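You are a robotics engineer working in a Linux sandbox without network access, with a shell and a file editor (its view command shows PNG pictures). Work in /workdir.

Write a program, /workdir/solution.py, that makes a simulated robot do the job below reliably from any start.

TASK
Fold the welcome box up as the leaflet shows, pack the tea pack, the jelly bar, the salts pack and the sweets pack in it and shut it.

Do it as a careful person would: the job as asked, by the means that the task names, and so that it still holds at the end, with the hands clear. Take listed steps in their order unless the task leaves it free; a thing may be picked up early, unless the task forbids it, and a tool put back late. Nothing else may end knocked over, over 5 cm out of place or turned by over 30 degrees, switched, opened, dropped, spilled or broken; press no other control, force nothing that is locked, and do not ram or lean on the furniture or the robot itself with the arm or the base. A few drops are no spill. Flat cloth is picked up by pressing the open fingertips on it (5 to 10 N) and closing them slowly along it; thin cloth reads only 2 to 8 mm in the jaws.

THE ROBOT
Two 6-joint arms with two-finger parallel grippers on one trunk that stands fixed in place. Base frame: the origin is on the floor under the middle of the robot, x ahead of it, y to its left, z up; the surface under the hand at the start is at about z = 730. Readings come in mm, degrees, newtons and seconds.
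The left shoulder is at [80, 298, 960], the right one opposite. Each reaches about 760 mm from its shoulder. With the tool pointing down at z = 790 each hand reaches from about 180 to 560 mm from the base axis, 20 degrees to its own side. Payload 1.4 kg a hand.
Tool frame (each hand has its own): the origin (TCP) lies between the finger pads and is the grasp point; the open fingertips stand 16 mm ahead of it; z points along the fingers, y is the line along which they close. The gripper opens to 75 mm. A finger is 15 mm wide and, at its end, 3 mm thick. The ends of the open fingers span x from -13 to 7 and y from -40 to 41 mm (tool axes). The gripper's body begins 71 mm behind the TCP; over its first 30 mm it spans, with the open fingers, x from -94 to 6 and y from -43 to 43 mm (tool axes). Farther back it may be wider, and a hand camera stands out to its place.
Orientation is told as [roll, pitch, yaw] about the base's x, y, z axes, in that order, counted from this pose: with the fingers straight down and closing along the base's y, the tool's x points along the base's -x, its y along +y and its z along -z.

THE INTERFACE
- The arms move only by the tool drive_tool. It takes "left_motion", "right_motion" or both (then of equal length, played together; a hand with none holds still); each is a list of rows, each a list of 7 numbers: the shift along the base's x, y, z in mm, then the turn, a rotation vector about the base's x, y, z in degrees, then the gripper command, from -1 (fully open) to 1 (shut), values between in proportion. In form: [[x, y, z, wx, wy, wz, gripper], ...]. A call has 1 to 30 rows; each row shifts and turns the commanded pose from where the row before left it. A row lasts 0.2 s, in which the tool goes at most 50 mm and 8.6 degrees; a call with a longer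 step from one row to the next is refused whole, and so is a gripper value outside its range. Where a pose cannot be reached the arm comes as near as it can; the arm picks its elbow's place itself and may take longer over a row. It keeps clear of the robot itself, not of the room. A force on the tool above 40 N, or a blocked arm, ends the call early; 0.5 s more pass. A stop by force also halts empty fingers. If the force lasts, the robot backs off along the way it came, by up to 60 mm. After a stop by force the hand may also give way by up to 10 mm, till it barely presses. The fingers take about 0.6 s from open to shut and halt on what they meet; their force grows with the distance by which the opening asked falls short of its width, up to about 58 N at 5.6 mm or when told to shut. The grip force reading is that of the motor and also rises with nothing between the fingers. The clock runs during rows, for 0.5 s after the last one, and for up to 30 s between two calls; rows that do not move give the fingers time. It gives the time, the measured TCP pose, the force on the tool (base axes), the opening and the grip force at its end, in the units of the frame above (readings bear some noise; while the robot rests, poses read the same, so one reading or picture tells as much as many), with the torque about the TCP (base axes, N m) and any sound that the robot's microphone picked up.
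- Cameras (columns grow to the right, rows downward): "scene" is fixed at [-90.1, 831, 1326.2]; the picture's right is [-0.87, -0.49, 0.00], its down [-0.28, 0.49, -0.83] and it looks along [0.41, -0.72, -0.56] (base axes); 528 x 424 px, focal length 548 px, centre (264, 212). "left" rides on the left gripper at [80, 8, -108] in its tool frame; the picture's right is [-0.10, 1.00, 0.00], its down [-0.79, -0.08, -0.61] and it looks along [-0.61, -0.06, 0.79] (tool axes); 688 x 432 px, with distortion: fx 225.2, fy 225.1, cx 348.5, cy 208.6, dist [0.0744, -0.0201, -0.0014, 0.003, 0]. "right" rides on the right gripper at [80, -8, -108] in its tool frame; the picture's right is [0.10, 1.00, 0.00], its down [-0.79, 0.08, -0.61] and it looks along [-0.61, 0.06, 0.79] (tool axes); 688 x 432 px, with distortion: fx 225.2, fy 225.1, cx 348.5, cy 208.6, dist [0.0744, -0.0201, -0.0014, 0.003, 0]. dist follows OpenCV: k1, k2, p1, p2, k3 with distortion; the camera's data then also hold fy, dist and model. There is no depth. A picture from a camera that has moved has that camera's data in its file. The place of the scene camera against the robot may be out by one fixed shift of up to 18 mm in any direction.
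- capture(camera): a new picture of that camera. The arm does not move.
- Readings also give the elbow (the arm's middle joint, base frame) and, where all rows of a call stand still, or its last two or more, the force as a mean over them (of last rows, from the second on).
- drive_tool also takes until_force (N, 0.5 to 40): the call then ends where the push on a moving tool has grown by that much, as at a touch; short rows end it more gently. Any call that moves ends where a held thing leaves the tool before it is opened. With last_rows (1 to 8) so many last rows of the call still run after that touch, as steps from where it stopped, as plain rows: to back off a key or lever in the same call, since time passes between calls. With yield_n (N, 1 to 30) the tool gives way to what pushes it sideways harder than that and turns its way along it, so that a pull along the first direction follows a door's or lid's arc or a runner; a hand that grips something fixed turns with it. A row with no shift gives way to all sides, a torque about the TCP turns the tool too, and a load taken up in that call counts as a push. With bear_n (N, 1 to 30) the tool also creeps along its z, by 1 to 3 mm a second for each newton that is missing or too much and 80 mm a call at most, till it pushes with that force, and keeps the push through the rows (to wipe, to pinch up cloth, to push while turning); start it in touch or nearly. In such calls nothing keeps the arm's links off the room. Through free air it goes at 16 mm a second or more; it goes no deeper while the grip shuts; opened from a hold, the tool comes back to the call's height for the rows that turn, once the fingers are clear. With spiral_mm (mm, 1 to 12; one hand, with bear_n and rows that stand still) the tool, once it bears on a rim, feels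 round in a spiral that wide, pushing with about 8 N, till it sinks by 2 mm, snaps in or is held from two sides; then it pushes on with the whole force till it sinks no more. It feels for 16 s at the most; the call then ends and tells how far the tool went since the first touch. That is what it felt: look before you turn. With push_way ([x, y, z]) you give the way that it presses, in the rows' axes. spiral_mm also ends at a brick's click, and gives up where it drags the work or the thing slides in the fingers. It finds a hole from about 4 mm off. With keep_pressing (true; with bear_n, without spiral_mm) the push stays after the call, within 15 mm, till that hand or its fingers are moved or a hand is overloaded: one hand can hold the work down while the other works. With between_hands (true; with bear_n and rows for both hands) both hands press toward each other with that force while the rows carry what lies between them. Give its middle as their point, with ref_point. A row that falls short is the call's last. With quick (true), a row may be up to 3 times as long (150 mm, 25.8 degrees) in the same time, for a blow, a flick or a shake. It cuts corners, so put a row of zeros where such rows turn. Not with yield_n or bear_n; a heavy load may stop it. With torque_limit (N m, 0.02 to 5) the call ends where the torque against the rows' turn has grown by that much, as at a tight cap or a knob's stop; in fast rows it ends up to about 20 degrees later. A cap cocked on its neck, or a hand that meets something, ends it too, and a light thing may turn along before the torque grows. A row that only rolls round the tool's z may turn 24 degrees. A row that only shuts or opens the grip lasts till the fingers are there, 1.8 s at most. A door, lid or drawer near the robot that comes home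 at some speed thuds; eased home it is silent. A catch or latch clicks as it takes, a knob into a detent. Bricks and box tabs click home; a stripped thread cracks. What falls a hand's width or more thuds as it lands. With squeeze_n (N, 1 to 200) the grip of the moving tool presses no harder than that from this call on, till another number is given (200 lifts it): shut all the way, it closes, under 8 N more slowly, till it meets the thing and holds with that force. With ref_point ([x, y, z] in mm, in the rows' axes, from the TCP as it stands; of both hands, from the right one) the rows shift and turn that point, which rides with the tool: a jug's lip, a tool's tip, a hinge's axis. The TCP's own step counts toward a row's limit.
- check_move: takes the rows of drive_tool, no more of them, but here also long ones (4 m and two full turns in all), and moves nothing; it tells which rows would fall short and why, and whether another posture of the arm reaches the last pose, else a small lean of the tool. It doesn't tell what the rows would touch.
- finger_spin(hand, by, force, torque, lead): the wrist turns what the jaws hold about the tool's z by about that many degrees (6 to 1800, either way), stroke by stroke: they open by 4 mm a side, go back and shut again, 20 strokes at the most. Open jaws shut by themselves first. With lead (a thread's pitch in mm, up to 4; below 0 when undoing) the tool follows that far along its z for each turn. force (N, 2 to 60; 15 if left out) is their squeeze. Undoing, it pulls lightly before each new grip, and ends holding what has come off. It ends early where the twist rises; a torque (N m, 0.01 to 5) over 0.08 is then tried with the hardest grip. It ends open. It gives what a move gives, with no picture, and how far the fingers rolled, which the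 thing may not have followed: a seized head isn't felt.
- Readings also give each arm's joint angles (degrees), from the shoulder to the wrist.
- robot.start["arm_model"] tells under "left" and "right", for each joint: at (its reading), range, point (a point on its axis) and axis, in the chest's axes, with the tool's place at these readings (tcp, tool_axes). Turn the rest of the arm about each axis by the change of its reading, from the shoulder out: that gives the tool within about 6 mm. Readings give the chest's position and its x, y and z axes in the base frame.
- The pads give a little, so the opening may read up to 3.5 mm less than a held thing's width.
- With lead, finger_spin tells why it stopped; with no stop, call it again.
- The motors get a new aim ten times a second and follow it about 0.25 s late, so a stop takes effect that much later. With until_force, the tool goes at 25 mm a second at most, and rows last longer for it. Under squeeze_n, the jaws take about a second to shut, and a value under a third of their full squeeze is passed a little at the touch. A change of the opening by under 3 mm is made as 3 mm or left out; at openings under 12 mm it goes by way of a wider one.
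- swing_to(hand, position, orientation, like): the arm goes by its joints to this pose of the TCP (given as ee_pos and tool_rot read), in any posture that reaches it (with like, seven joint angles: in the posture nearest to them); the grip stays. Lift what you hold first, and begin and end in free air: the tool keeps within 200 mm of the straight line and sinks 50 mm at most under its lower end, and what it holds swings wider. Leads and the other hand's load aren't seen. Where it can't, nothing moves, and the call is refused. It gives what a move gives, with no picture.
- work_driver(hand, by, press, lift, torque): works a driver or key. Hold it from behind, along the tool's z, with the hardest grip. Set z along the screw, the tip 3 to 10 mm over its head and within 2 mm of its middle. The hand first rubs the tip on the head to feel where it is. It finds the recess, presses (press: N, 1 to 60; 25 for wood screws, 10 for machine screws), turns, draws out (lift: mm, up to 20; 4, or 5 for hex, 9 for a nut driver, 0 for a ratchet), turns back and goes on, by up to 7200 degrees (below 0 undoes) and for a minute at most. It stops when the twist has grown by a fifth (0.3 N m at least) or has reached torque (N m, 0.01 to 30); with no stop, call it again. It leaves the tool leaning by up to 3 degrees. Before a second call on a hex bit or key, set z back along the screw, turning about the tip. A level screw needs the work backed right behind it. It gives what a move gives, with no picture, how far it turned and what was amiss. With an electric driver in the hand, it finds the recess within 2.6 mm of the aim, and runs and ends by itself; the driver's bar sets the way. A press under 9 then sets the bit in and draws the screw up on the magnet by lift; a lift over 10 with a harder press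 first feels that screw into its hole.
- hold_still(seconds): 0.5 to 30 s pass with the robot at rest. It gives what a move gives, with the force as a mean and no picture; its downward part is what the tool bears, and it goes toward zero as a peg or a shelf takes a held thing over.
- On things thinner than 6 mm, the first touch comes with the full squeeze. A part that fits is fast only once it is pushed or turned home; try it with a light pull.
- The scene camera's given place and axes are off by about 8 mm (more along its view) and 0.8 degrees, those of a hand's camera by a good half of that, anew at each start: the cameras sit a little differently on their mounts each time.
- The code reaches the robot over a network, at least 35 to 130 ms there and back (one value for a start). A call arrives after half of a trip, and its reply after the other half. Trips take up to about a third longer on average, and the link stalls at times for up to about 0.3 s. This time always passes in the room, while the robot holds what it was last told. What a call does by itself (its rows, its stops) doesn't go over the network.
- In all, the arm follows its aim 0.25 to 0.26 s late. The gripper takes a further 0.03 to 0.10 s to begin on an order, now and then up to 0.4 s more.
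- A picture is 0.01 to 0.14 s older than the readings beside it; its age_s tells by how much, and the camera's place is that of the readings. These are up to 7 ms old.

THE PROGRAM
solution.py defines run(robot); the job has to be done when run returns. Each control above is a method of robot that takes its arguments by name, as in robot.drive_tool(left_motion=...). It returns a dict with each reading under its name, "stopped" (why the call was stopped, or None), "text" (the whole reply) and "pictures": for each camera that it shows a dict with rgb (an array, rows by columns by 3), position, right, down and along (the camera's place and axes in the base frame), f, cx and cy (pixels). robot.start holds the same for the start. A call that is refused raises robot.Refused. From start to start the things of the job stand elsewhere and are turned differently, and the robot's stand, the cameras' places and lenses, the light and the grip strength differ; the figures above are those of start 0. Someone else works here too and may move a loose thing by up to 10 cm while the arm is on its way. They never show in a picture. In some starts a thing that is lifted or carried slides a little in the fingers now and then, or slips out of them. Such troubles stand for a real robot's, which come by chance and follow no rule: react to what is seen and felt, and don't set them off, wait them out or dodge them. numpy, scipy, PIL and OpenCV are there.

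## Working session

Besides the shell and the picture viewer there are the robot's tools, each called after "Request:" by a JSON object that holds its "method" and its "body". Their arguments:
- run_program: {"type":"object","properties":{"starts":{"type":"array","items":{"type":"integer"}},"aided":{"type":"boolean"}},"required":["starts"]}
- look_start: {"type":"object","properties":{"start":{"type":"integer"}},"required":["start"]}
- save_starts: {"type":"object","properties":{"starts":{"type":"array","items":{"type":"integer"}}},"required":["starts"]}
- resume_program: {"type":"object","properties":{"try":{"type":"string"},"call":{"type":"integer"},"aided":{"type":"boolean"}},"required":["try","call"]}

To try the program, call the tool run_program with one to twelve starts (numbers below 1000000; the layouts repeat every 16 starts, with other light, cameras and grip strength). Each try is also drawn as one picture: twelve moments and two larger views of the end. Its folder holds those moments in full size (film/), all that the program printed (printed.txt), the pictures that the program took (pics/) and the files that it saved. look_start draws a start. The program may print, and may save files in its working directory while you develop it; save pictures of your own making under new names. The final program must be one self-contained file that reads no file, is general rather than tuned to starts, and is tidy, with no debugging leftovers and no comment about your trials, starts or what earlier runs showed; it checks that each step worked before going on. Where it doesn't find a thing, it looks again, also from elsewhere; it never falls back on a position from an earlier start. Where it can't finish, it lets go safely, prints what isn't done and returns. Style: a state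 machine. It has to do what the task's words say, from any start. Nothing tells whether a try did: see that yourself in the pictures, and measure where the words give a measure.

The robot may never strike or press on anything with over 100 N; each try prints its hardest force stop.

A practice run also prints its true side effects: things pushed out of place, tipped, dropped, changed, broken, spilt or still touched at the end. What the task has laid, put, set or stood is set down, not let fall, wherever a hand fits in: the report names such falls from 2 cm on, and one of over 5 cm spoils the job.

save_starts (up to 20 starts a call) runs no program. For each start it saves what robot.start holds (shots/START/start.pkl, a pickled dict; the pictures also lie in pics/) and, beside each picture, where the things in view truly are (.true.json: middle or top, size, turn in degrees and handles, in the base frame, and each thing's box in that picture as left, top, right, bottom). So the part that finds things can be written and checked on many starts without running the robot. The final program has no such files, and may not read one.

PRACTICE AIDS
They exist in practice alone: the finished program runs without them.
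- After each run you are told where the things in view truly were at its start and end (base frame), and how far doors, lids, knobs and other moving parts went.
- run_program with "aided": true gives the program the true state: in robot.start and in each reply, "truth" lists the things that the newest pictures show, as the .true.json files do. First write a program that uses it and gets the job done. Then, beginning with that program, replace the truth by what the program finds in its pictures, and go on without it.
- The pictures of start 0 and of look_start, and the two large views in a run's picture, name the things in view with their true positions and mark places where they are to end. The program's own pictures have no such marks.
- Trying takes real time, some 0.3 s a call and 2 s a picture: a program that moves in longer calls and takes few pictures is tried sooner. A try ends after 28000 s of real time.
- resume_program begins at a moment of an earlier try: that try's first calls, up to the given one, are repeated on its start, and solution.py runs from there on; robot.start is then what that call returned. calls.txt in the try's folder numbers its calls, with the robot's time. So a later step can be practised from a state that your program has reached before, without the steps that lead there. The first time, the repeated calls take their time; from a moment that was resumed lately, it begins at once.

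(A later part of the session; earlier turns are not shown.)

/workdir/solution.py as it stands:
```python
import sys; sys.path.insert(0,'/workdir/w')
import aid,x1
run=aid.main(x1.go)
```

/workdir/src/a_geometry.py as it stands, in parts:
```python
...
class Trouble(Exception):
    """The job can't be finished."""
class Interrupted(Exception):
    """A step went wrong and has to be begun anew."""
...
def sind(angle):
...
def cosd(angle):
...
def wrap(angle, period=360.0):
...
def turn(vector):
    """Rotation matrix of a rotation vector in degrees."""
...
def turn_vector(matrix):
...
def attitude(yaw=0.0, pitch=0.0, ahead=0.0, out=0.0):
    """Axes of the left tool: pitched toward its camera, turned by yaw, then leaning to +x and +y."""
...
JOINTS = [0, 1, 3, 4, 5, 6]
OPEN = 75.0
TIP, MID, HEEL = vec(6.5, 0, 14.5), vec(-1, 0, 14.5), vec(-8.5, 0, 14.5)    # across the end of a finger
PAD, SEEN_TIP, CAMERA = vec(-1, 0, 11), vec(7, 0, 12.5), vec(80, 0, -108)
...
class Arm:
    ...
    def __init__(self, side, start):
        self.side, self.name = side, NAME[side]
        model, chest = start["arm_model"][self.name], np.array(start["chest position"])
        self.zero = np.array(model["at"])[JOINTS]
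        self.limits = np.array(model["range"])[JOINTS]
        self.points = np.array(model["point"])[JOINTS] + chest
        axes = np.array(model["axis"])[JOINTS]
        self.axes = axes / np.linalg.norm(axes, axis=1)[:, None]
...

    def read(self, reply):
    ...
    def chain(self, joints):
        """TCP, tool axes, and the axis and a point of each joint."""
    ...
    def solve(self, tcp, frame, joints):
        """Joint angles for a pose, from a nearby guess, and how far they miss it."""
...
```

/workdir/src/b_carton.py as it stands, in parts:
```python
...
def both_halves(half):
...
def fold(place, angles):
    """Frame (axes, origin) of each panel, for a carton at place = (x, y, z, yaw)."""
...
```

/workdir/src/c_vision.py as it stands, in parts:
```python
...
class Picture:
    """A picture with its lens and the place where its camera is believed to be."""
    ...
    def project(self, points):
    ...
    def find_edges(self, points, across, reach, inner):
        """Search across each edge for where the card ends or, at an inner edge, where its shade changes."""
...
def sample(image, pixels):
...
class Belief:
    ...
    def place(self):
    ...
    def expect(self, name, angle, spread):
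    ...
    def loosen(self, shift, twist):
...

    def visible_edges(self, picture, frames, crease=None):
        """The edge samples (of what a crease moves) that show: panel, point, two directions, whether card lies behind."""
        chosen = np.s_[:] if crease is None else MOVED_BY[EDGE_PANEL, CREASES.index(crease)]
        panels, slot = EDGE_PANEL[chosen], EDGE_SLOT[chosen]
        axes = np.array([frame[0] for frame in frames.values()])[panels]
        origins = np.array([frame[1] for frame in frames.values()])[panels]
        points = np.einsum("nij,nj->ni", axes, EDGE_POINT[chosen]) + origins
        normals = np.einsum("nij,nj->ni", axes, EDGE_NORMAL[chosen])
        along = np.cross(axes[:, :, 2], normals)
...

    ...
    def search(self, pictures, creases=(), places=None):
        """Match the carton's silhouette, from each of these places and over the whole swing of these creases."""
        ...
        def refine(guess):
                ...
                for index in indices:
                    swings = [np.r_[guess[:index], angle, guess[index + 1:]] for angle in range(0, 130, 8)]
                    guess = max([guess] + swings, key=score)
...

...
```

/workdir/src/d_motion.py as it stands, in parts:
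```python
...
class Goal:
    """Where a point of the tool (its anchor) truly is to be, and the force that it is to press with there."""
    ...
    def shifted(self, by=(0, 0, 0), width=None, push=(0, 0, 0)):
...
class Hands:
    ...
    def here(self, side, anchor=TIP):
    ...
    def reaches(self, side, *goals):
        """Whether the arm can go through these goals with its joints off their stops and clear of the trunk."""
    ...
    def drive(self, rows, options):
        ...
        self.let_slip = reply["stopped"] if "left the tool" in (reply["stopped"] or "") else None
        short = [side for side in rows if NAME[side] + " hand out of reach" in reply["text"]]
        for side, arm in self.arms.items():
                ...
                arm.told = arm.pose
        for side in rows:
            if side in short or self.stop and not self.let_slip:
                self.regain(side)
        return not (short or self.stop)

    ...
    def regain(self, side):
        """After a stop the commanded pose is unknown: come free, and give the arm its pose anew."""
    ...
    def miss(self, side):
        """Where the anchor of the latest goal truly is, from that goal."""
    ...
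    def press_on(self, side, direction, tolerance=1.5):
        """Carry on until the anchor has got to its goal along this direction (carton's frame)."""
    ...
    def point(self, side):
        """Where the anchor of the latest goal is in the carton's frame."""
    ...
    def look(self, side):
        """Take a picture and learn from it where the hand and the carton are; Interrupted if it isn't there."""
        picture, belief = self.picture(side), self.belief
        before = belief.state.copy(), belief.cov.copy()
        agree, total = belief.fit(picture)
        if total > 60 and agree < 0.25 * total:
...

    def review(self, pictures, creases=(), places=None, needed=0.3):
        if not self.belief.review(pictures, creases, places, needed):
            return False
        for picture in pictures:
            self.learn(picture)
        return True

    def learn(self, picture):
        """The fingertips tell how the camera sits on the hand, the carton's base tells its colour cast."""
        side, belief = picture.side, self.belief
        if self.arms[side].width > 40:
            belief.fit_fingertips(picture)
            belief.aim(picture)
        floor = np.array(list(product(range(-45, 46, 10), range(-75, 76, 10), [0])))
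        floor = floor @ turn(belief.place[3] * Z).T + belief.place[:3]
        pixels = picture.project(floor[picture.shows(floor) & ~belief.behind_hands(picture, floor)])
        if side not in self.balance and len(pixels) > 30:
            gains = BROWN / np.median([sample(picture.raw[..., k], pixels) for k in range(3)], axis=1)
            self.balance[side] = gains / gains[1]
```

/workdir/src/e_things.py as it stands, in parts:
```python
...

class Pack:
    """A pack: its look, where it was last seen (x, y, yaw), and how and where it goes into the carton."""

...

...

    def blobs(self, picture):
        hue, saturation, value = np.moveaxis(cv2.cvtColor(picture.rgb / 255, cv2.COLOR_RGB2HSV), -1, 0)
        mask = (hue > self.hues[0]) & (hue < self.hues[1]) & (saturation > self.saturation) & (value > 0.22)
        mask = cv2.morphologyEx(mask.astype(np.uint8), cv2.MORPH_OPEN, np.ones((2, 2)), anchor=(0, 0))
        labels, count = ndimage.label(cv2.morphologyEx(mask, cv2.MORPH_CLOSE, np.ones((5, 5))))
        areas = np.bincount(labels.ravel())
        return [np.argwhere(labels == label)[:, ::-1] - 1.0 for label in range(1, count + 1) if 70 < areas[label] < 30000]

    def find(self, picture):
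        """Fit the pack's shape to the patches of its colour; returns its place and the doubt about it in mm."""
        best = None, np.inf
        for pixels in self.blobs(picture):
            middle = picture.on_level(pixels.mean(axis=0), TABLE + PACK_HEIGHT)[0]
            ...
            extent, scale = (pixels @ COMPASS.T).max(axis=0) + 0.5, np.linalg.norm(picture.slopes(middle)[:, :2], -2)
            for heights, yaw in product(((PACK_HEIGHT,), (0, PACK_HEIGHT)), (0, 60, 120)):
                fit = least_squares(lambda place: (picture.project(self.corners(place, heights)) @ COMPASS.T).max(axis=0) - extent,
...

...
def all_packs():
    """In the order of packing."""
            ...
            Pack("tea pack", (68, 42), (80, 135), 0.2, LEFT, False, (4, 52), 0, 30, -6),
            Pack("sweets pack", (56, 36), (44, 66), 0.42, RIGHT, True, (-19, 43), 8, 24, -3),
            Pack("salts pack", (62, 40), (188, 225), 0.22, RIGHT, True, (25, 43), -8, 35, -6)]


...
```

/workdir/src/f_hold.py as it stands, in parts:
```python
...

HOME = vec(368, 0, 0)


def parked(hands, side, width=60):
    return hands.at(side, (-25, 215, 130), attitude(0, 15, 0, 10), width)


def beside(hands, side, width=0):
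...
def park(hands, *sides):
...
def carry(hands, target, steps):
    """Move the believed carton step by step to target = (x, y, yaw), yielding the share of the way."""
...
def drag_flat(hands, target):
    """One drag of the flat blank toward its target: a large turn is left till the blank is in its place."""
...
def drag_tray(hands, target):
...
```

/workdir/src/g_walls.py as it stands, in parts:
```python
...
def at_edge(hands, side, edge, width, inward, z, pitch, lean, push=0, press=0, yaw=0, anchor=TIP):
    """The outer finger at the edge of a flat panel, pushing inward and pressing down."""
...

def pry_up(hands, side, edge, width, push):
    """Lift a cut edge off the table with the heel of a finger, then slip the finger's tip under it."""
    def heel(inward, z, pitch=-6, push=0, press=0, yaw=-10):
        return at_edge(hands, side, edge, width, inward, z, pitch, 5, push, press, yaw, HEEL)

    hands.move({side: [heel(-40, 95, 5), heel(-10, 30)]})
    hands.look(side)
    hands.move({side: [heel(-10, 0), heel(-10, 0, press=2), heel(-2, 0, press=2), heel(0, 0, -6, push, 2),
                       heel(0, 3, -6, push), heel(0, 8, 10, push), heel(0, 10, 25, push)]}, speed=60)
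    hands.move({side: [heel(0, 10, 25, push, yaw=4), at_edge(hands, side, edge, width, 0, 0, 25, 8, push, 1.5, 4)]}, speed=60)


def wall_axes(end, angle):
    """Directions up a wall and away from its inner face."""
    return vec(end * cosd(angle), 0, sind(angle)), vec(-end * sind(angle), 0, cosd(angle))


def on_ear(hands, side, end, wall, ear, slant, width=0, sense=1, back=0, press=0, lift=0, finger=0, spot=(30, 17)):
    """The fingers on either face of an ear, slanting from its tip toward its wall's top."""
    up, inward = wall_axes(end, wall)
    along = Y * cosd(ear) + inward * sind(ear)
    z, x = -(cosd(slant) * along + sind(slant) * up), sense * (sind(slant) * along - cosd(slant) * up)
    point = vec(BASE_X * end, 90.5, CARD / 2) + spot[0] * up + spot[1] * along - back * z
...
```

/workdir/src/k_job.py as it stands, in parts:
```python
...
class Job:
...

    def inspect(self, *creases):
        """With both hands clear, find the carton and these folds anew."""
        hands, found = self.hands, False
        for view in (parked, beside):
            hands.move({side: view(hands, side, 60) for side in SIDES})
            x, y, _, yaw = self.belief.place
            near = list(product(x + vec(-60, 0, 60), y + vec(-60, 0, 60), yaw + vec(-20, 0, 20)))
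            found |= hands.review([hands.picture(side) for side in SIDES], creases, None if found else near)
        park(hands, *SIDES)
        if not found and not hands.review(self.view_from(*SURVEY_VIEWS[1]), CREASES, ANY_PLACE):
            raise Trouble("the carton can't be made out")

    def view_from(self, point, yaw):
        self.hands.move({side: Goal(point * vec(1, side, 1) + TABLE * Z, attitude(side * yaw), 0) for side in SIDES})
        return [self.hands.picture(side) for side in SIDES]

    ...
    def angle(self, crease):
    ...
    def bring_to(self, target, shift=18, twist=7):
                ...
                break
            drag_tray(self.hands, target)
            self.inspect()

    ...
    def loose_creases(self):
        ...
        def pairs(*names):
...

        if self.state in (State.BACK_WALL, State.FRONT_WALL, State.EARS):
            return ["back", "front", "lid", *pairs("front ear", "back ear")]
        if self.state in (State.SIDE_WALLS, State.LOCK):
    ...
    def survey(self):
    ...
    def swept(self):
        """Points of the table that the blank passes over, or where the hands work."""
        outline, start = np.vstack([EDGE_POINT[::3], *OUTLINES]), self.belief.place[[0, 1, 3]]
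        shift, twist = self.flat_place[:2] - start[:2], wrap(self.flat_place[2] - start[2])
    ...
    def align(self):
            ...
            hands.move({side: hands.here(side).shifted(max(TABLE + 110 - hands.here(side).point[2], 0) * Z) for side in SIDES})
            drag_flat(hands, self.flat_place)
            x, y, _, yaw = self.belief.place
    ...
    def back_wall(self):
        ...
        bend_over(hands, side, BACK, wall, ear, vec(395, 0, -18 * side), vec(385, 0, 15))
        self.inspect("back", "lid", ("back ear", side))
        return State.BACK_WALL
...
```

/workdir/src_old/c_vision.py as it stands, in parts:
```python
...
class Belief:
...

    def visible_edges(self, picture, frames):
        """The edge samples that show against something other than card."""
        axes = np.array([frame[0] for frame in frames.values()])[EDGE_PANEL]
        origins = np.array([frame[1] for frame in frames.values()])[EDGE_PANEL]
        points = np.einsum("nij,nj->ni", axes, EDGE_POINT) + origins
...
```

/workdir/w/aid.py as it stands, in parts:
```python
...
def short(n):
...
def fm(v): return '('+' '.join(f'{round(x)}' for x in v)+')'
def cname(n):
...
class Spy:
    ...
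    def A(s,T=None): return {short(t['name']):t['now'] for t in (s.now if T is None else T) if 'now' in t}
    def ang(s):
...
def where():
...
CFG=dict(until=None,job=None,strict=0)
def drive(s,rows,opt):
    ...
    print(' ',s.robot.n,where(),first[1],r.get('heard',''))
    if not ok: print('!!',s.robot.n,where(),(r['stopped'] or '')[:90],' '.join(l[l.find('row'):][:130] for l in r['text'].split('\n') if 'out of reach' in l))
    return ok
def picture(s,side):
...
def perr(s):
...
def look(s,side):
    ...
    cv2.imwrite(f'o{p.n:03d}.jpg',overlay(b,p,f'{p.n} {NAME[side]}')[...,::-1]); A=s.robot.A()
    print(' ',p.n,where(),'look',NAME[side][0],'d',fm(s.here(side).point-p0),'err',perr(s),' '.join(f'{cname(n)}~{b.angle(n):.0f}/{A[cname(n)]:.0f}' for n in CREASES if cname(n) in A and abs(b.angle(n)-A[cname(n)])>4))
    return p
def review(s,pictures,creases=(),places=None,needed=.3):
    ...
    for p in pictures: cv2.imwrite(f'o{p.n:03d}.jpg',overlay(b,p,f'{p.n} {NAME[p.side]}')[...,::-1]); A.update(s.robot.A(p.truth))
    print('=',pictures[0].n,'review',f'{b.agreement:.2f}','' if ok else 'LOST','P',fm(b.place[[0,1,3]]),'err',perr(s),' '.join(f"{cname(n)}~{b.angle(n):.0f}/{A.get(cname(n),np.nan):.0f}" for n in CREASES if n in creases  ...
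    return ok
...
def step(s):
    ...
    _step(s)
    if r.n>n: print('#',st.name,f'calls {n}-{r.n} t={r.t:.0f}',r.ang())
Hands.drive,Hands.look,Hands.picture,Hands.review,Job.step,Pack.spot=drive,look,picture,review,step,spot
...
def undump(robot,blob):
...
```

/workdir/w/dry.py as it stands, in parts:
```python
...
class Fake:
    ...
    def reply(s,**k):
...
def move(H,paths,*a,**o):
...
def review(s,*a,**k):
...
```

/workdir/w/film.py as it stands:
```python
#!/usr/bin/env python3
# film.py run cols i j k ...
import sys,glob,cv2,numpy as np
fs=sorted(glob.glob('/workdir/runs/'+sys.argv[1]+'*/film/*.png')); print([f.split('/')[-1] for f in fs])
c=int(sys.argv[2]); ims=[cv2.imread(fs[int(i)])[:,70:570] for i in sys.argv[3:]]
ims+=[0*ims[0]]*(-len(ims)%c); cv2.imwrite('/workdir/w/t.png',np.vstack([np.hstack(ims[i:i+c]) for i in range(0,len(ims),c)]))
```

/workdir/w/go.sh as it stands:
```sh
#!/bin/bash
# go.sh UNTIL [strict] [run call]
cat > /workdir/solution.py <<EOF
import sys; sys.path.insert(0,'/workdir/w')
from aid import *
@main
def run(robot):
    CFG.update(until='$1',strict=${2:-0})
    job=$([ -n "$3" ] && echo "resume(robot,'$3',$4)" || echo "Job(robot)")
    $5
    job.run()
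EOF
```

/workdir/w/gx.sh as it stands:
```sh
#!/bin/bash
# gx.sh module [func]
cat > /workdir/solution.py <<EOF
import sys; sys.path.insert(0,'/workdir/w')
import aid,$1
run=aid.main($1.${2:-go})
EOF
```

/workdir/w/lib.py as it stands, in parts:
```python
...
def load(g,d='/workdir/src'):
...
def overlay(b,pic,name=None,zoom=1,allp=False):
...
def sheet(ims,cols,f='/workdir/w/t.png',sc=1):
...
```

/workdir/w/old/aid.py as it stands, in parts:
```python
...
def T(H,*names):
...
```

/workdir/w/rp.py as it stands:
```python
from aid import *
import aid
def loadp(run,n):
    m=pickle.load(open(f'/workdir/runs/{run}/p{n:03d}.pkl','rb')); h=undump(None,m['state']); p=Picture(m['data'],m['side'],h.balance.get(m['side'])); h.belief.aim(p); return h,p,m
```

```bash
cd /workdir/w; python - <<'E'
from rp import *
for n in (89,119):
    h,p,m=loadp('074_start10',n); print(n,h.point(RIGHT),h.miss(RIGHT),h.arms[RIGHT].force,h.arms[RIGHT].solve(*h.arms[RIGHT].told,h.arms[RIGHT].joints),h.arms[LEFT].joints)
E
grep -E '^  (8[89]|90) ' ../runs/074_start10/out.txt | cut -c1-150; python film.py 074_start10 2 8 9
```

```text
89 [ 90.5 154.6  28.1] [-1.8 -4.4 -1.9] [-3.2 -1.3  0.5] (array([26.6, 71.3, 37.8, 71.6, 87.7,  3.1]), np.float64(0.10433350266544925)) [ 40.   29.5 135.7 -16.3  76.6 -37.7]
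119 [ 97.6 152.3  30.1] [ 4.9 -0.8  0.1] [-2.2 -1.3 -0.2] (array([27.1, 75.5, 29.3, 76. , 87.5,  1.7]), np.float64(0.06521915682751224)) [ 39.9  29.4 136.  -17.1  77.5 -36.1]
  88 pry_up:20 r(91 155 28) e(-2 -4 -2) F(-3 -1 0) w60.0 B(377 19 0)10  
  89 pry_up:21 look r d (0 0 1) err (-4 -7 -1) 
  90 pry_up:22 r(97 110 13) e(0 31 3) F(2 0 -1) w60.0 B(379 22 0)12  
['00_0s.png', '01_17s.png', '02_34s.png', '03_54s.png', '04_72s.png', '05_89s.png', '06_115s.png', '07_137s.png', '08_163s.png', '09_195s.png', '10_231s.png', '11_257s.png']
```

View /workdir/w/t.png

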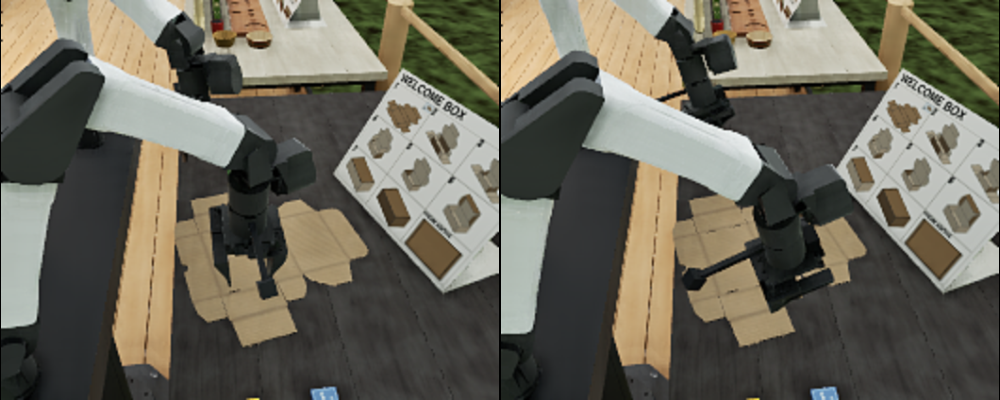

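```bash
cd /workdir; cat > w/x2.py <<'E'
from aid import *
def go(robot):
    j=Job(robot); CFG['job']=j; j.survey(); h=j.hands
    x,y=h.belief.place[:2]
    for s in (RIGHT,LEFT):
        h.move({-s:Goal(vec(300,-s*330,900),attitude(),60)})
        a=h.arms[s]; out=vec(cosd(30),-s*sind(30),0)
        for r in (380,410,430,445,455,462,468,474,480,468,455,430,380):
            h.move({s:Goal(vec(80,s*298,790)+r*out,attitude(-s*15,-6),60)}); h.picture(s)
E
bash w/gx.sh x2
```

```text
(no output)
```

Request:
{"method": "run_program", "body": {"starts": [10], "aided": true}}

```text
start 10: the program ran to its end; ended at 16 s after 16 calls; force stops 0; side effects: none; picture: runs/076_start10/film.png
truly, at the start (base frame, mm): welcome box middle [368.0, 86.0, 731.0], turned -69.0 degrees; tea pack middle [548.0, 254.0, 740.0], turned 82.0 degrees; welcome box inside top [372.0, 87.0, 732.0], turned -69.0 degrees; jelly bar middle [429.0, 415.0, 738.0], turned -15.0 degrees; salts pack middle [515.0, -172.0, 738.0], turned -79.0 degrees; sweets pack middle [362.0, -226.0, 738.0], turned 6.0 degrees; welcome box right front ear middle [332.0, -52.0, 731.0], turned to -0.0 degrees (shut 90.0, open 0.0); welcome box left wall top middle [313.0, 228.0, 731.0], turned to -0.0 degrees (shut 90.0, open 0.0); welcome box left inner wall middle [303.0, 257.0, 731.0], turned to -0.0 degrees (shut 90.0, open 0.0); welcome box left outer wall middle [324.0, 200.0, 731.0], turned to 0.0 degrees (shut 90.0, open 0.0); welcome box front wall middle [290.0, 56.0, 731.0], turned to 0.0 degrees (shut 90.0, open 0.0); welcome box left back ear middle [404.0, 223.0, 731.0], turned to 0.0 degrees (shut 90.0, open 0.0); welcome box left front ear middle [249.0, 164.0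, 731.0], turned to -0.0 degrees (shut 90.0, open 0.0); welcome box right outer wall middle [412.0, -28.0, 731.0], turned to -0.0 degrees (shut 90.0, open 0.0); welcome box right wall top middle [423.0, -57.0, 731.0], turned to -0.0 degrees (shut 90.0, open 0.0); welcome box right inner wall middle [434.0, -85.0, 731.0], turned to -0.0 degrees (shut 90.0, open 0.0)
truly, at the end (base frame, mm): welcome box middle [368.0, 86.0, 731.0], turned -69.0 degrees; tea pack middle [548.0, 254.0, 740.0], turned 82.0 degrees; welcome box inside top [372.0, 87.0, 732.0], turned -69.0 degrees; jelly bar middle [429.0, 415.0, 738.0], turned -15.0 degrees; salts pack middle [515.0, -172.0, 738.0], turned -79.0 degrees; sweets pack middle [362.0, -226.0, 738.0], turned 6.0 degrees; welcome box right inner wall middle [434.0, -85.0, 731.0], turned to -0.0 degrees (shut 90.0, open 0.0); welcome box right back ear middle [487.0, 8.0, 731.0], turned to 0.0 degrees (shut 90.0, open 0.0); welcome box right wall top middle [423.0, -57.0, 731.0], turned to -0.0 degrees (shut 90.0, open 0.0); welcome box right outer wall middle [412.0, -28.0, 731.0], turned to -0.0 degrees (shut 90.0, open 0.0); welcome box right lid wing middle [565.0, 48.0, 731.0], turned to 0.0 degrees (shut 90.0, open 0.0); welcome box right front ear middle [332.0, -52.0, 731.0], turned to -0.0 degrees (shut 90.0, open 0.0); welcome box left inner wall middle [303.0, 257.0, 731.0], turned to -0.0 degrees (shut 90.0, open 0.0); welcome box back wall middle [447.0, 116.0, 731.0], turned to -0.0 degrees (shut 90.0, open 0.0); welcome box left wall top middle [313.0, 228.0, 731.0], turned to -0.0 degrees (shut 90.0, open 0.0); welcome box left outer wall middle [324.0, 200.0, 731.0], turned to 0.0 degrees (shut 90.0, open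 0.0)
truly, parts that move: welcome box right front ear turns from 90 (shut) to 0 (open) degrees: -0 at the start, -0 to -0 on the way, -0 at the end; welcome box left wall top turns from 90 (shut) to 0 (open) degrees: -0 at the start, -0 to -0 on the way, -0 at the end; welcome box left inner wall turns from 90 (shut) to 0 (open) degrees: -0 at the start, -0 to -0 on the way, -0 at the end; welcome box left outer wall turns from 90 (shut) to 0 (open) degrees: 0 at the start, 0 to 0 on the way, 0 at the end; welcome box front wall turns from 90 (shut) to 0 (open) degrees: 0 at the start, 0 to 0 on the way, 0 at the end; welcome box left back ear turns from 90 (shut) to 0 (open) degrees: 0 at the start, 0 to 0 on the way, 0 at the end; welcome box left front ear turns from 90 (shut) to 0 (open) degrees: -0 at the start, -0 to -0 on the way, -0 at the end; welcome box right outer wall turns from 90 (shut) to 0 (open) degrees: -0 at the start, -0 to -0 on the way, -0 at the end
```

```bash
cd /workdir/w; grep -E '^(!!|EXC)' ../runs/076*/out.txt | cut -c1-200; cat > pnp.py <<'E'
from rp import *
def pnp(run,n):
    h,p,m=loadp(run,n); b=h.belief; s=p.side; t=[t for t in m['truth'] if t['name']=='welcome box'][0]
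    b.cov[ARM_PART[s],ARM_PART[s]]+=np.diag([9.]*6+[0]*18)
    b.review([p]); b.fit(p); fr=turn(b.place[3]*Z); T=turn((t['yaw']+90)*Z)
    eye=T@fr.T@(p.eye-b.place[:3])+t['centre']; ax=T@fr.T@p.axes; a=h.arms[s]
    _,_,axes,pv=a.chain(a.joints); J=np.vstack([np.radians(np.cross(axes,eye-pv)).T,axes.T])
    e=np.r_[eye-p.given[0],turn_vector(ax@p.given[1].T)]
    print(n,s,f'{b.agreement:.2f}',e,a.joints[1:4],a.solve(*a.told,a.joints)[0][2].round(1))
if __name__=='__main__':
    for f in sorted(glob.glob(f'/workdir/runs/{sys.argv[1]}/p*.pkl'))[4:]:
        try: pnp(sys.argv[1],int(f[-7:-4]))
        except IndexError: print(f[-7:-4],'no truth')
E
python pnp.py 076_start10
```

```text
!! 16 go:9  row 1 (row 1: the arm can't take that pose from this posture; short by 6.0 mm and 1.0 degrees)
EXC Traceback (most recent call last):
9 -1 0.54 [ 4.4 -6.3  5.2  1.1  4.  -2.9] [52.8 67.9 61.5] 67.7
11 -1 0.51 [ 5.5 -7.9  1.2  1.5  4.1 -2.7] [62.6 49.  70.7] 50.6
13 -1 0.54 [ -0.8 -12.   -5.5   0.2   6.4  -2.7] [72.6 28.4 80.4] 32.4
```

```bash
cd /workdir; grep -E 'spot sal|^  (3[0-9]|5[0-9]) ' runs/074_start10/out.txt | cut -c1-120 | head -32; cd w; python - <<'E'
from rp import *
for n in (2,3,33,44,45,47,48):
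    try: m=pickle.load(open(f'/workdir/runs/074_start10/p{n:03d}.pkl','rb'))
    except: continue
    print(n,[(t['centre'],t['yaw']) for t in m['truth'] if 'salts' in t['name']])
E
```

```text
  spot sal (506 -163 -76) 4.3 err (-9 9 3)
  30 set_aside:111 r(-147 384 80) e(-2 0 -4) F(0 1 0) B(369 86 0)21  
  32 hover:51 r(47 277 80) e(0 -1 1) F(-1 0 0) B(369 86 0)21  
  33 hover:52 look r d (-3 -7 -1) err (-1 -6 -2) 
  spot sal (501 -182 -80) 2.2 err (-14 -10 -1)
  34 pick:67 r(40 290 34) e(1 2 0) F(1 0 0) B(369 86 0)21  
  35 pick:68 r(36 291 31) e(-1 2 -2) F(1 0 0) B(369 86 0)21  
  36 pick:68 r(38 292 34) e(0 1 -2) F(0 1 0) B(369 86 0)21  
  37 pick:69 r(39 292 11) e(1 0 1) F(0 0 0) B(369 86 0)21  
  38 pick:71 r(38 292 10) e(0 0 1) F(0 0 0) B(369 86 0)21  
  39 withdraw:110 l(122 220 75) e(-1 1 -1) F(1 0 -1) B(369 86 0)21  
  spot sal (545 -147 -75) 4.2 err (-16 -7 1)
  50 hover:51 r(91 273 79) e(-1 -3 0) F(-2 -1 0) B(369 86 0)21  
  51 hover:52 look r d (-1 -4 -1) err (-1 -8 -2) 
  spot sal (551 -153 -78) 2.6 err (-10 -13 -2)
  52 pick:67 r(97 278 33) e(0 1 0) F(-1 0 1) B(369 86 0)21  
  53 pick:69 r(98 278 10) e(2 1 1) F(-2 0 0) B(369 86 0)21  
  54 pick:71 r(98 280 10) e(2 -1 1) F(0 -1 0) w61.6 B(369 86 0)21  
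  55 pick:73 r(94 279 29) e(-3 -1 -6) F(0 0 -1) w61.6 B(369 86 0)21  
  56 set_aside:107 r(-32 421 29) e(-3 -1 -6) F(0 0 -1) w61.6 B(369 86 0)21  
  57 set_aside:109 r(-29 424 10) e(0 -2 1) F(0 0 0) w61.6 B(369 86 0)21  
  58 set_aside:110 r(-28 423 10) e(1 -1 1) F(0 -1 0) B(369 86 0)21  
  59 set_aside:111 r(-30 422 81) e(-1 0 -3) F(2 0 0) B(369 86 0)21  
2 [([515.0, -172.0, 738.0], -79.0)]
3 [([515.0, -172.0, 738.0], -79.0)]
33 [([515.0, -172.0, 738.0], -79.0)]
44 [([561.0, -140.0, 738.0], -76.0)]
45 [([561.0, -140.0, 738.0], -76.0)]
47 [([561.0, -140.0, 738.0], -76.0)]
48 [([561.0, -140.0, 738.0], -76.0)]
```

```bash
cd /workdir; cat > w/ed.py <<'E'
import re
def sub(f,a,b,n=1):
    p='/workdir/src/'+[x for x in __import__('os').listdir('/workdir/src') if x.startswith(f+'_')][0]; s=open(p).read()
    assert s.count(a)>=1,('missing',f,a[:60]); assert n==0 or s.count(a)==n,('count',f,a[:60],s.count(a)); open(p,'w').write(s.replace(a,b))
def func(f,name,new):
    """replace a def (top level or method) by new text"""
    p='/workdir/src/'+[x for x in __import__('os').listdir('/workdir/src') if x.startswith(f+'_')][0]; L=open(p).read().split('\n')
    i=[k for k,l in enumerate(L) if re.match(r'\s{0,4}def '+name+r'\(',l)]; assert len(i)==1,(name,i); i=i[0]; ind=len(L[i])-len(L[i].lstrip()); j=i+1
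    while j<len(L) and (not L[j].strip() or len(L[j])-len(L[j].lstrip())>ind): j+=1
    if new:
        while not L[j-1].strip(): j-=1
    open(p,'w').write('\n'.join(L[:i]+(new.strip('\n').split('\n') if new else [])+L[j:]))
E
cd w; python - <<'E'
from ed import *
sub('a','''        self.points = np.array(model["point"])''','''        self.limits[2, 0] = STRAIGHTEST
        self.points = np.array(model["point"])''')
sub('a','''OPEN = 75.0
''','''STRAIGHTEST = 36    # with the elbow straighter than this, its reading can't be trusted
OPEN = 75.0
''')
sub('a','np.array(model["range"])[JOINTS]','np.array(model["range"], float)[JOINTS]')
sub('d','''        short = [side for side in rows if NAME[side] + " hand out of reach" in reply["text"]]''','''        short = "hand out of reach" in reply["text"]''')
sub('d','''        for side in rows:
            if side in short or self.stop and not self.let_slip:
                self.regain(side)''','''        if short or self.stop and not self.let_slip:
            for side in rows:
                self.regain(side)''')
sub('d','''        picture, belief = self.picture(side), self.belief
''','''        picture, belief = self.picture(side), self.belief
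        belief.loosen(1, 0.4)
''')
func('g','pry_up','''
def pry_up(hands, side, edge, width, push):
    """Lift a cut edge off the table with the heel of a finger, then slip the finger's tip under it."""
    def heel(inward, z, pitch=-6, push=0, press=0, yaw=-10):
        return at_edge(hands, side, edge, width, inward, z, pitch, 5, push, press, yaw, HEEL)

    hands.move({side: heel(-40, 95, 5)})
    for _ in range(3):
        hands.move({side: heel(-10, 30)})
        hands.look(side)
        hands.move({side: [heel(-10, 0), heel(-8, 0, press=2), heel(1, 0, -6, push, 2)]}, speed=60, rest=1)
        hands.press_on(side, -Y, 0.5)
        hands.move({side: heel(1, 0, -6, push, 0.5)})
        hands.move({side: [heel(0, 3, -6, push), heel(0, 8, 10, push), heel(0, 10, 25, push)]}, speed=60)
        if hands.point(side)[1] > edge[1] - 18:
            tip = at_edge(hands, side, edge, width, 0, 0, 25, 8, push, 1.5, 4)
            hands.move({side: [heel(0, 10, 25, push, yaw=4), tip]}, speed=60)
        if hands.point(side)[1] > edge[1] - 20:
            return
        hands.move({side: hands.here(side).shifted(25 * Z)})
    raise Interrupted("the finger doesn't catch the edge")
''')
func('f','parked','''
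def parked(hands, side, width=60):
    return hands.at(side, (-35, 240, 130), attitude(0, 5), width)
''')
func('f','drag_flat','')
func('f','drag_tray','')
func('f','drag','''
def slide(hands, target, spots, force=4):
    """Press on two of these spots of the carton, as far apart as can be, and slide it toward target = (x, y, yaw)."""
    belief, start = hands.belief, hands.belief.place[[0, 1, 3]]
    twist = wrap(target[2] - start[2])
    twist = 0 if abs(twist) > 40 and np.linalg.norm(target[:2] - start[:2]) > 45 else np.clip(twist, -50, 50)
    end = vec(*target[:2], start[2] + twist)
    middle = (start + end) / 2

    def pose(side, place, z, hold):
        spot, yaw, pitch = hold
        frame = attitude(side * yaw + (place[2] - middle[2]) / 2, pitch, 0, side * 8)
        return Goal(vec(*place[:2], TABLE + z) + turn(place[2] * Z) @ vec(*spot, 0), frame, 0)

    def choose(side):
        for spot in sorted(spots, key=lambda spot: -side * (turn(middle[2] * Z) @ vec(*spot, 0))[1])[:len(spots) // 2]:
            for hold in ((spot, *way) for way in ((0, 22), (0, 8), (-15, 38), (-80, 20))):
                if hands.reaches(side, pose(side, start, 100, hold), *(pose(side, place, -15, hold) for place in (start, end))):
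                    return hold
        raise Trouble("the carton is out of reach")

    holds = {side: choose(side) for side in SIDES}
    hands.move({side: pose(side, start, 110, holds[side]) for side in SIDES})
    for side in SIDES:
        hands.look(side)
    start = belief.place[[0, 1, 3]]
    hands.move({side: pose(side, start, 25, holds[side]) for side in SIDES})
    hands.move({side: [pose(side, start, 0, holds[side]), pose(side, start, 1, holds[side]).shifted(push=-force * Z)]
                for side in SIDES}, speed=80)
    first_miss, paths = {side: hands.miss(side) for side in SIDES}, {side: [] for side in SIDES}
    for _ in carry(hands, end, 3):
        for side in SIDES:
            goal = pose(side, belief.place[[0, 1, 3]], 1, holds[side])
            way = goal.point - hands.goal[side].point
            paths[side].append(goal.shifted(push=force * (0.45 * way / max(np.linalg.norm(way), 5) - Z)))
    hands.move(paths, speed=80, rest=1)
    ends = {side: paths[side][-1] for side in SIDES}
    lag = {side: (first_miss[side] - hands.miss(side)) * (1, 1, 0) for side in SIDES}
    hands.move({side: ends[side].shifted(1.5 * lag[side], push=ends[side].push) for side in SIDES}, speed=80, rest=1)
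    hands.move({side: [hands.here(side).shifted(), hands.here(side).shifted(110 * Z)] for side in SIDES}, speed=140)
''')
sub('f','''HOME = vec(368, 0, 0)
''','''HOME = vec(368, 0, 0)
BASE_SPOTS = both_halves([(-15, 62)])
SIDE_SPOTS = both_halves([(-10, 185), (10, 180), (-10, 170)])
FLAT_SPOTS = SIDE_SPOTS + both_halves([(0, 120), (-85, 105), (-88, 45), (0, 70), (85, 110), (170, 60), (245, 40)])
''')
sub('k','drag_flat(hands, self.flat_place)','slide(hands, self.flat_place, FLAT_SPOTS)')
sub('k','''            drag_tray(self.hands, target)
''','''            flat = all(self.angle(("outer", side)) < 10 for side in SIDES)
            slide(self.hands, target, SIDE_SPOTS if flat else BASE_SPOTS)
''')
func('k','inspect','''
    def inspect(self, *creases):
        """With both hands clear, find the carton and these folds anew."""
        hands = self.hands
        for view in (parked, beside):
            hands.move({side: view(hands, side, 60) for side in SIDES})
            x, y, _, yaw = self.belief.place
            near = list(product(x + vec(-60, 0, 60), y + vec(-60, 0, 60), yaw + vec(-20, 0, 20)))
            if hands.review([hands.picture(side) for side in SIDES], creases, near):
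                break
        else:
            if not hands.review(self.view_from(*SURVEY_VIEWS[1]), [*creases, "back", "front", "lid"], ANY_PLACE):
                raise Trouble("the carton can't be made out")
        park(hands, *SIDES)
''')
func('c','support','''
    def support(self, pictures, angles):
        """How well the pictures bear out the carton's edges with these folds; each spot of a picture counts once."""
        frames, score = fold(self.place, angles), 0.0
        for picture in pictures:
            _, points, along, outward, inner = self.visible_edges(picture, frames)
            if len(points):
                across, pixels = picture.across(points, along, outward)[0], picture.project(points)
                found = picture.find_edges(points, across, np.full(len(points), 2.0), inner)[1]
                bare = sample(picture.card, pixels - 3 * across) < 0.5
                _, cell, crowd = np.unique(pixels // 5 @ (1, 1000), return_inverse=True, return_counts=True)
                score += np.sum(np.where(found, 1, np.where(bare, -1, -0.2)) / crowd[cell])
        return score
''')
func('c','review','''
    def review(self, pictures, creases=(), places=None, needed=0.3):
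        """Find the carton and these folds anew; False, and nothing is learnt, if too little of its outline agrees."""
        before = self.state.copy(), self.cov.copy()
        self.search(pictures, creases, places)
        for index in range(ANGLES.start, ANGLES.stop):
            self.cov[index, index] += 1.0
        state, cov = self.state.copy(), self.cov.copy()
        for picture in pictures:
            self.fit(picture)
        for index in map(CREASES.index, creases):
            angles = self.state[ANGLES]
            swings = [np.r_[angles[:index], angle, angles[index + 1:]] for angle in (angles[index], *range(-24, 115, 3))]
            scores = [self.support(pictures, swing) for swing in swings]
            if max(scores) > scores[0] + 3:
                self.state[ANGLES] = swings[np.argmax(scores)]
            cov[ANGLES.start + index, ANGLES.start + index] = 3 ** 2
        self.state[:PLACE.start], self.cov = state[:PLACE.start], cov
        agree, total = np.sum([self.fit(picture) for picture in pictures], axis=0)
        self.agreement = agree / max(total, 60)
        if self.agreement < needed:
            self.state, self.cov = before
        return self.agreement >= needed
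''')
sub('c','''    def visible_edges(self, picture, frames, crease=None):
        """The edge samples (of what a crease moves) that show: panel, point, two directions, whether card lies behind."""
        chosen = np.s_[:] if crease is None else MOVED_BY[EDGE_PANEL, CREASES.index(crease)]
        panels, slot = EDGE_PANEL[chosen], EDGE_SLOT[chosen]
''','''    def visible_edges(self, picture, frames):
        """The edge samples that show: their panel, point, two directions, and whether card lies behind."""
        panels, slot = EDGE_PANEL, EDGE_SLOT
''')
sub('c','EDGE_POINT[chosen]','EDGE_POINT'); sub('c','EDGE_NORMAL[chosen]','EDGE_NORMAL')
sub('c','for angle in range(0, 130, 8)]','for angle in range(0, 113, 8)]')
sub('k','self.inspect("back", "lid", ("back ear", side))','self.inspect("back", ("back ear", side), ("wing", side))')
sub('k','''["back", "front", "lid", *pairs("front ear", "back ear")]''','''["back", "front", *pairs("front ear", "back ear", "wing")]''')
sub('e','(44, 66), 0.42','(45, 66), 0.3')
E
cat > rr.py <<'E'
from rp import *
def rerun(run,n,fix=None,draw=None):
    m=pickle.load(open(f'/workdir/runs/{run}/r{n:03d}.pkl','rb')); h=undump(None,m['state']); b=h.belief; ps=[]; A={}
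    for k in m['pics']:
        q=pickle.load(open(f'/workdir/runs/{run}/p{k:03d}.pkl','rb')); p=Picture(q['data'],q['side'],h.balance.get(q['side'])); b.aim(p); ps.append(p); A.update({short(t['name']):t['now'] for t in q['truth'] if 'now' in t})
    cr=list(m['creases']); cr=fix(b,cr) if fix else cr; t=time.time(); ex={c:b.angle(c) for c in cr}
    ok=b.review(ps,cr,m['places'],m['needed'])
    print(run,n,f'{b.agreement:.2f} {time.time()-t:.0f}s',fm(b.place[[0,1,3]]),' '.join(f"{cname(c)} {ex[c]:.0f}>{b.angle(c):.0f}/{A.get(cname(c),np.nan):.0f}" for c in cr))
    if draw is not None: draw+=[overlay(b,p,f'{run} {n}') for p in ps]
    return h,ps
if __name__=='__main__':
    D=[]
    for a in sys.argv[1:]: r,n=a.split(':'); rerun(r,int(n),draw=D)
    sheet(D,2 if len(D)<5 else 4,sc=1 if len(D)<5 else .6)
E
python - <<'E'
from rr import *
def fix(b,cr):
    if 'lid' in cr: cr.remove('lid'); cr+=[('wing',1),('wing',-1)]
    b.expect('lid',0,1); return cr
for r,ns in (('1',(93,96,135,161,180)),('8',(111,145)),('10',(128,131,169)),('13',(127,143,235))):
    for n in ns: rerun('074_start'+r,n,fix)
E
```

```text
074_start1 93 0.60 4s (381 10 23) BW 80>77/nan RBE -0>10/nan LLW -0>3/0 RLW 0>-17/-17
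074_start1 96 0.62 4s (378 8 23) BW 79>75/nan RBE 9>11/9 LLW -0>2/0 RLW 0>-16/-17
074_start1 135 0.62 8s (390 -4 22) BW 116>73/nan FW 0>20/nan LFE 0>-1/nan RFE 0>16/16 LBE 0>1/nan RBE 7>10/9 LLW -0>0/0 RLW 0>-17/-17
074_start1 161 0.56 4s (397 14 3) FW 50>46/nan BW 113>72/nan RFE 15>19/18
074_start1 180 0.63 4s (384 -4 -9) FW 80>82/nan BW 68>71/nan RFE 17>7/7
074_start8 111 0.57 4s (397 46 13) BW 80>81/nan RBE -1>7/nan LLW -0>-0/0 RLW -0>-14/-14
074_start8 145 0.58 8s (394 9 13) BW 81>75/nan FW 0>-6/nan LFE 0>51/nan RFE 0>6/nan LBE 0>0/-0 RBE 5>6/5 LLW 0>-2/0 RLW -0>-15/-14
074_start10 128 0.70 8s (367 17 11) BW 0>-2/nan FW 0>-0/nan LFE 0>23/0 RFE 0>-0/0 LBE 0>-2/0 RBE -1>-2/0 LLW -0>-0/nan RLW -0>-0/nan
074_start10 131 0.63 7s (365 18 11) BW -1>-2/nan FW 22>-2/nan LFE 9>3/0 RFE -5>-4/0 LBE -1>-4/0 RBE -1>-13/0 LLW -0>-1/nan RLW -0>-2/nan
074_start10 169 0.65 8s (371 3 5) BW -1>-2/nan FW 17>-16/nan LFE 123>62/1 RFE 27>12/0 LBE -0>0/0 RBE -1>-1/0 LLW -0>1/nan RLW -0>-0/nan
074_start13 127 0.69 4s (360 0 -4) BW 80>75/nan LBE -0>11/nan LLW 0>-18/-17 RLW -0>0/0
074_start13 143 0.60 8s (360 -2 -4) BW 111>75/nan FW 0>1/nan LFE 0>26/nan RFE 0>5/nan LBE 1>12/10 RBE -0>1/-1 LLW 0>-17/-17 RLW -0>0/0
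074_start13 235 0.63 8s (367 -4 -4) BW 67>74/nan FW 1>4/nan LFE 3>4/nan RFE 0>3/nan LBE 15>12/10 RBE 5>1/-1 LLW -0>-17/-17 RLW 0>1/0
```

```bash
cd /workdir/w; python - <<'E'
from ed import *
sub('c','''            scores = [self.support(pictures, swing) for swing in swings]
            if max(scores) > scores[0] + 3:
                self.state[ANGLES] = swings[np.argmax(scores)]
''','''            scores = [self.support(pictures, swing) - min(0.2 * abs(swing[index] - expected[index]), 5) for swing in swings]
            if max(scores) > scores[0] + 1:
                self.state[ANGLES] = swings[np.argmax(scores)]
''')
sub('c','''        before = self.state.copy(), self.cov.copy()
        self.search(pictures, creases, places)''','''        before, expected = (self.state.copy(), self.cov.copy()), self.state[ANGLES].copy()
        self.search(pictures, creases, places)''')
func('e','blobs','''
    def blobs(self, picture):
        """The patches of the pack's colour, each with the heights of the corners that bound it: whole, and its bright top."""
        hue, saturation, value = np.moveaxis(cv2.cvtColor(picture.rgb / 255, cv2.COLOR_RGB2HSV), -1, 0)
        mask = (hue > self.hues[0]) & (hue < self.hues[1]) & (saturation > self.saturation) & (saturation * value > 0.06)
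        for whole in patches(mask):
            top = whole & mask & (value > 0.72 * np.percentile(value[whole], 60))
            for patch, heights in [(whole, (0, PACK_HEIGHT))] + [(patch, (PACK_HEIGHT,)) for patch in patches(top)]:
                yield np.argwhere(patch)[:, ::-1], heights
''')
sub('e','''        for pixels in self.blobs(picture):''','''        for pixels, heights in self.blobs(picture):''')
sub('e','''for heights, yaw in product(((PACK_HEIGHT,), (0, PACK_HEIGHT)), (0, 60, 120)):''','''for yaw in (0, 60, 120):''')
sub('e','''class Pack:''','''def patches(mask):
    solid = ndimage.binary_closing(ndimage.binary_opening(mask, np.ones((2, 2))), np.ones((5, 5)))
    labels, count = ndimage.label(solid)
    areas = np.bincount(labels.ravel())
    return [labels == label for label in range(1, count + 1) if 70 < areas[label] < 30000]


class Pack:''')
E
cat > pk.py <<'E'
from rp import *
from collections import defaultdict
for run in sys.argv[1:]:
  for f in sorted(glob.glob(f'/workdir/runs/{run}/p*.pkl')):
    n=int(f[-7:-4]); m=pickle.load(open(f,'rb'))
    if not m['where'].startswith(('hover','view_from')) or n>60: continue
    h,p,m=loadp(f.split('/')[-2],n); T={t['name']:t for t in m['truth']}; o=''
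    for P in all_packs():
        pl,d=P.find(p); t=T.get(P.name)
        if pl is not None: o+=f" {P.name[:2]} {d:.1f}"+(fm(np.r_[pl[:2]-t['centre'][:2],wrap(pl[2]-t['yaw'],180)]) if t else '?'+fm(pl))
        elif t and m['where'][0]=='h' and P.side==p.side: o+=f' {P.name[:2]} MISS'
    if m['where'][0]=='h' or n<7: print(f.split('/')[-2][4:],n,m['where'][0],o)
E
python pk.py '074_start0' 074_start10 074_start7 074_start8
```

```text
start0 2 v  te 4.7(-32 -15 8) sw 4.9(24 -44 26) sa 4.8(36 -6 10)
start0 3 v  sa 9.0(-8 16 -14)
start0 5 v  je 4.6(-12 -3 6) sw 3.4(12 -5 0) sa 3.6(12 8 9)
start0 6 v  sw 2.6(-9 -16 2) sa 3.7(-13 -5 1)
start0 9 h  je MISS te 0.9(-7 -2 0)
start0 22 h  sw 1.1(0 9 1) sa 4.0(-2 10 -4)
start0 35 h  sw 1.1(-2 3 -1) sa 4.3(-5 1 -4)
start0 48 h  sw 1.3(-2 3 0) sa 4.1(-3 1 -4)
start10 2 v  je 2.3(1 8 -1) te 2.1(1 8 -1) sw 3.5(-2 28 2) sa 4.9(-8 24 2)
start10 3 v  te 6.7(-5 -7 -5) sw 1.4(16 -5 1) sa 2.6(19 0 6)
start10 5 v  je 5.5(2 2 -3) sw 6.0(-9 31 -22) sa 6.5(-17 29 4)
start10 6 v  te 7.7(-16 -42 -8) sw 2.2(-6 -8 0) sa 5.1(-5 -10 -3)
start10 9 h  je MISS te 0.9(2 2 -1)
start10 20 h  sw 0.8(-16 6 -1) sa 2.2(-15 4 -3)
start10 33 h  sw MISS sa 1.0(-5 -1 -2)
start10 51 h  sw MISS sa 1.1(-9 -7 -2)
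start7 2 v  je 1.5(1 0 0) te 1.6(6 1 -2)
start7 3 v  sa 2.1(-6 -2 0)
start7 5 v  te 2.4(-19 13 3) sa 3.7(32 17 4)
start7 6 v  sw 1.9(2 -2 4)
start7 9 h  sw 1.1(7 7 2) sa MISS
start7 56 h  sw MISS sa 1.2(11 12 1)
start8 2 v  je 6.7(9 -8 3) te 3.0(4 -10 0) sw 3.2(-7 -3 -5) sa 1.7(-4 -1 -2)
start8 3 v  te 7.7(74 13 -34) sa 1.4(-7 17 -7)
start8 5 v  je 4.7(11 -2 -3) sw 3.9(-24 13 -5) sa 5.2(-16 19 -4)
start8 6 v  sa 2.8(-3 -11 -1)
start8 9 h  sw 1.1(-9 -2 -1) sa MISS
start8 22 h  sw 3.5(-3 -13 3) sa 1.0(-2 -8 -1)
```

```bash
cd /workdir; python - <<'E'
p='w/aid.py'; s=open(p).read()
s=s.replace("(r['stopped'] or '')[:90],","(r['stopped'] or '')[:70],*(fm(r[NAME[h]+'_contact_force']) for h in SIDES),")
s=s.replace("""    if r.n>n: print('#',st.name,f'calls {n}-{r.n} t={r.t:.0f}',r.ang())""","""    if r.n>n: print('#',st.name,f'{n}-{r.n} t={r.t:.0f}',r.ang())""")
s=s.replace("'P',fm(b.place[[0,1,3]]),'err',perr(s)","'err',perr(s)")
open(p,'w').write(s)
E
timeout 500 python w/dry.py 1 LOCK 7 2>&1 | tail -30 | cut -c1-200; bash w/go.sh LOCK 3
```

```text
== start 7
# SURVEY 0-6 t=3 
# CLEAR 6-17 t=15 
    slide:86 l:tip/table=-11@1.0 l:fin/table=3@1.0 r:tip/table=-6@1.0
# ALIGN 17-31 t=28 
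# ALIGN 31-45 t=43 
    slide:86 l:tip/table=-13@1.0 l:fin/table=2@1.0 r:tip/table=-10@1.0 r:fin/table=3@1.0
# ALIGN 45-59 t=56 
# ALIGN 59-73 t=70 
# ALIGN 73-83 t=78 
While folding up the back wall: the finger doesn't catch the edge
    withdraw:113 l:tip/table=-48@1.0 l:fin/table=-34@1.0 l:fin/base=-3@0.4 l:fin/FW=-6@0.9 l:fin/LFE=-7@1.0 l:fin/LOW=1@0.7
    withdraw:115 l:tip/table=-37@0.3 l:fin/table=-23@0.3 l:fin/FW=1@0.3 l:fin/LFE=-5@0.3
# BACK_WALL 83-114 t=116 
While folding up the back wall: the finger doesn't catch the edge
# BACK_WALL 114-145 t=153 
While folding up the back wall: the finger doesn't catch the edge
    withdraw:113 r:tip/table=-49@1.0 r:fin/table=-35@1.0 r:fin/base=-3@0.4 r:fin/FW=-6@1.0 r:fin/RFE=-7@1.0
    withdraw:115 r:tip/table=-37@0.3 r:fin/table=-24@0.3 r:fin/FW=-5@0.3 r:fin/RFE=-6@0.3
# BACK_WALL 145-176 t=191 
While folding up the back wall: the finger doesn't catch the edge
# BACK_WALL 176-207 t=229 
While folding up the back wall: the finger doesn't catch the edge
# BACK_WALL 207-238 t=266 
Gave up: folding up the back wall didn't work. Not done: folding up the back wall; folding up the front wall; folding in the ears; folding up the side walls; locking the side walls; packing; folding t
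```

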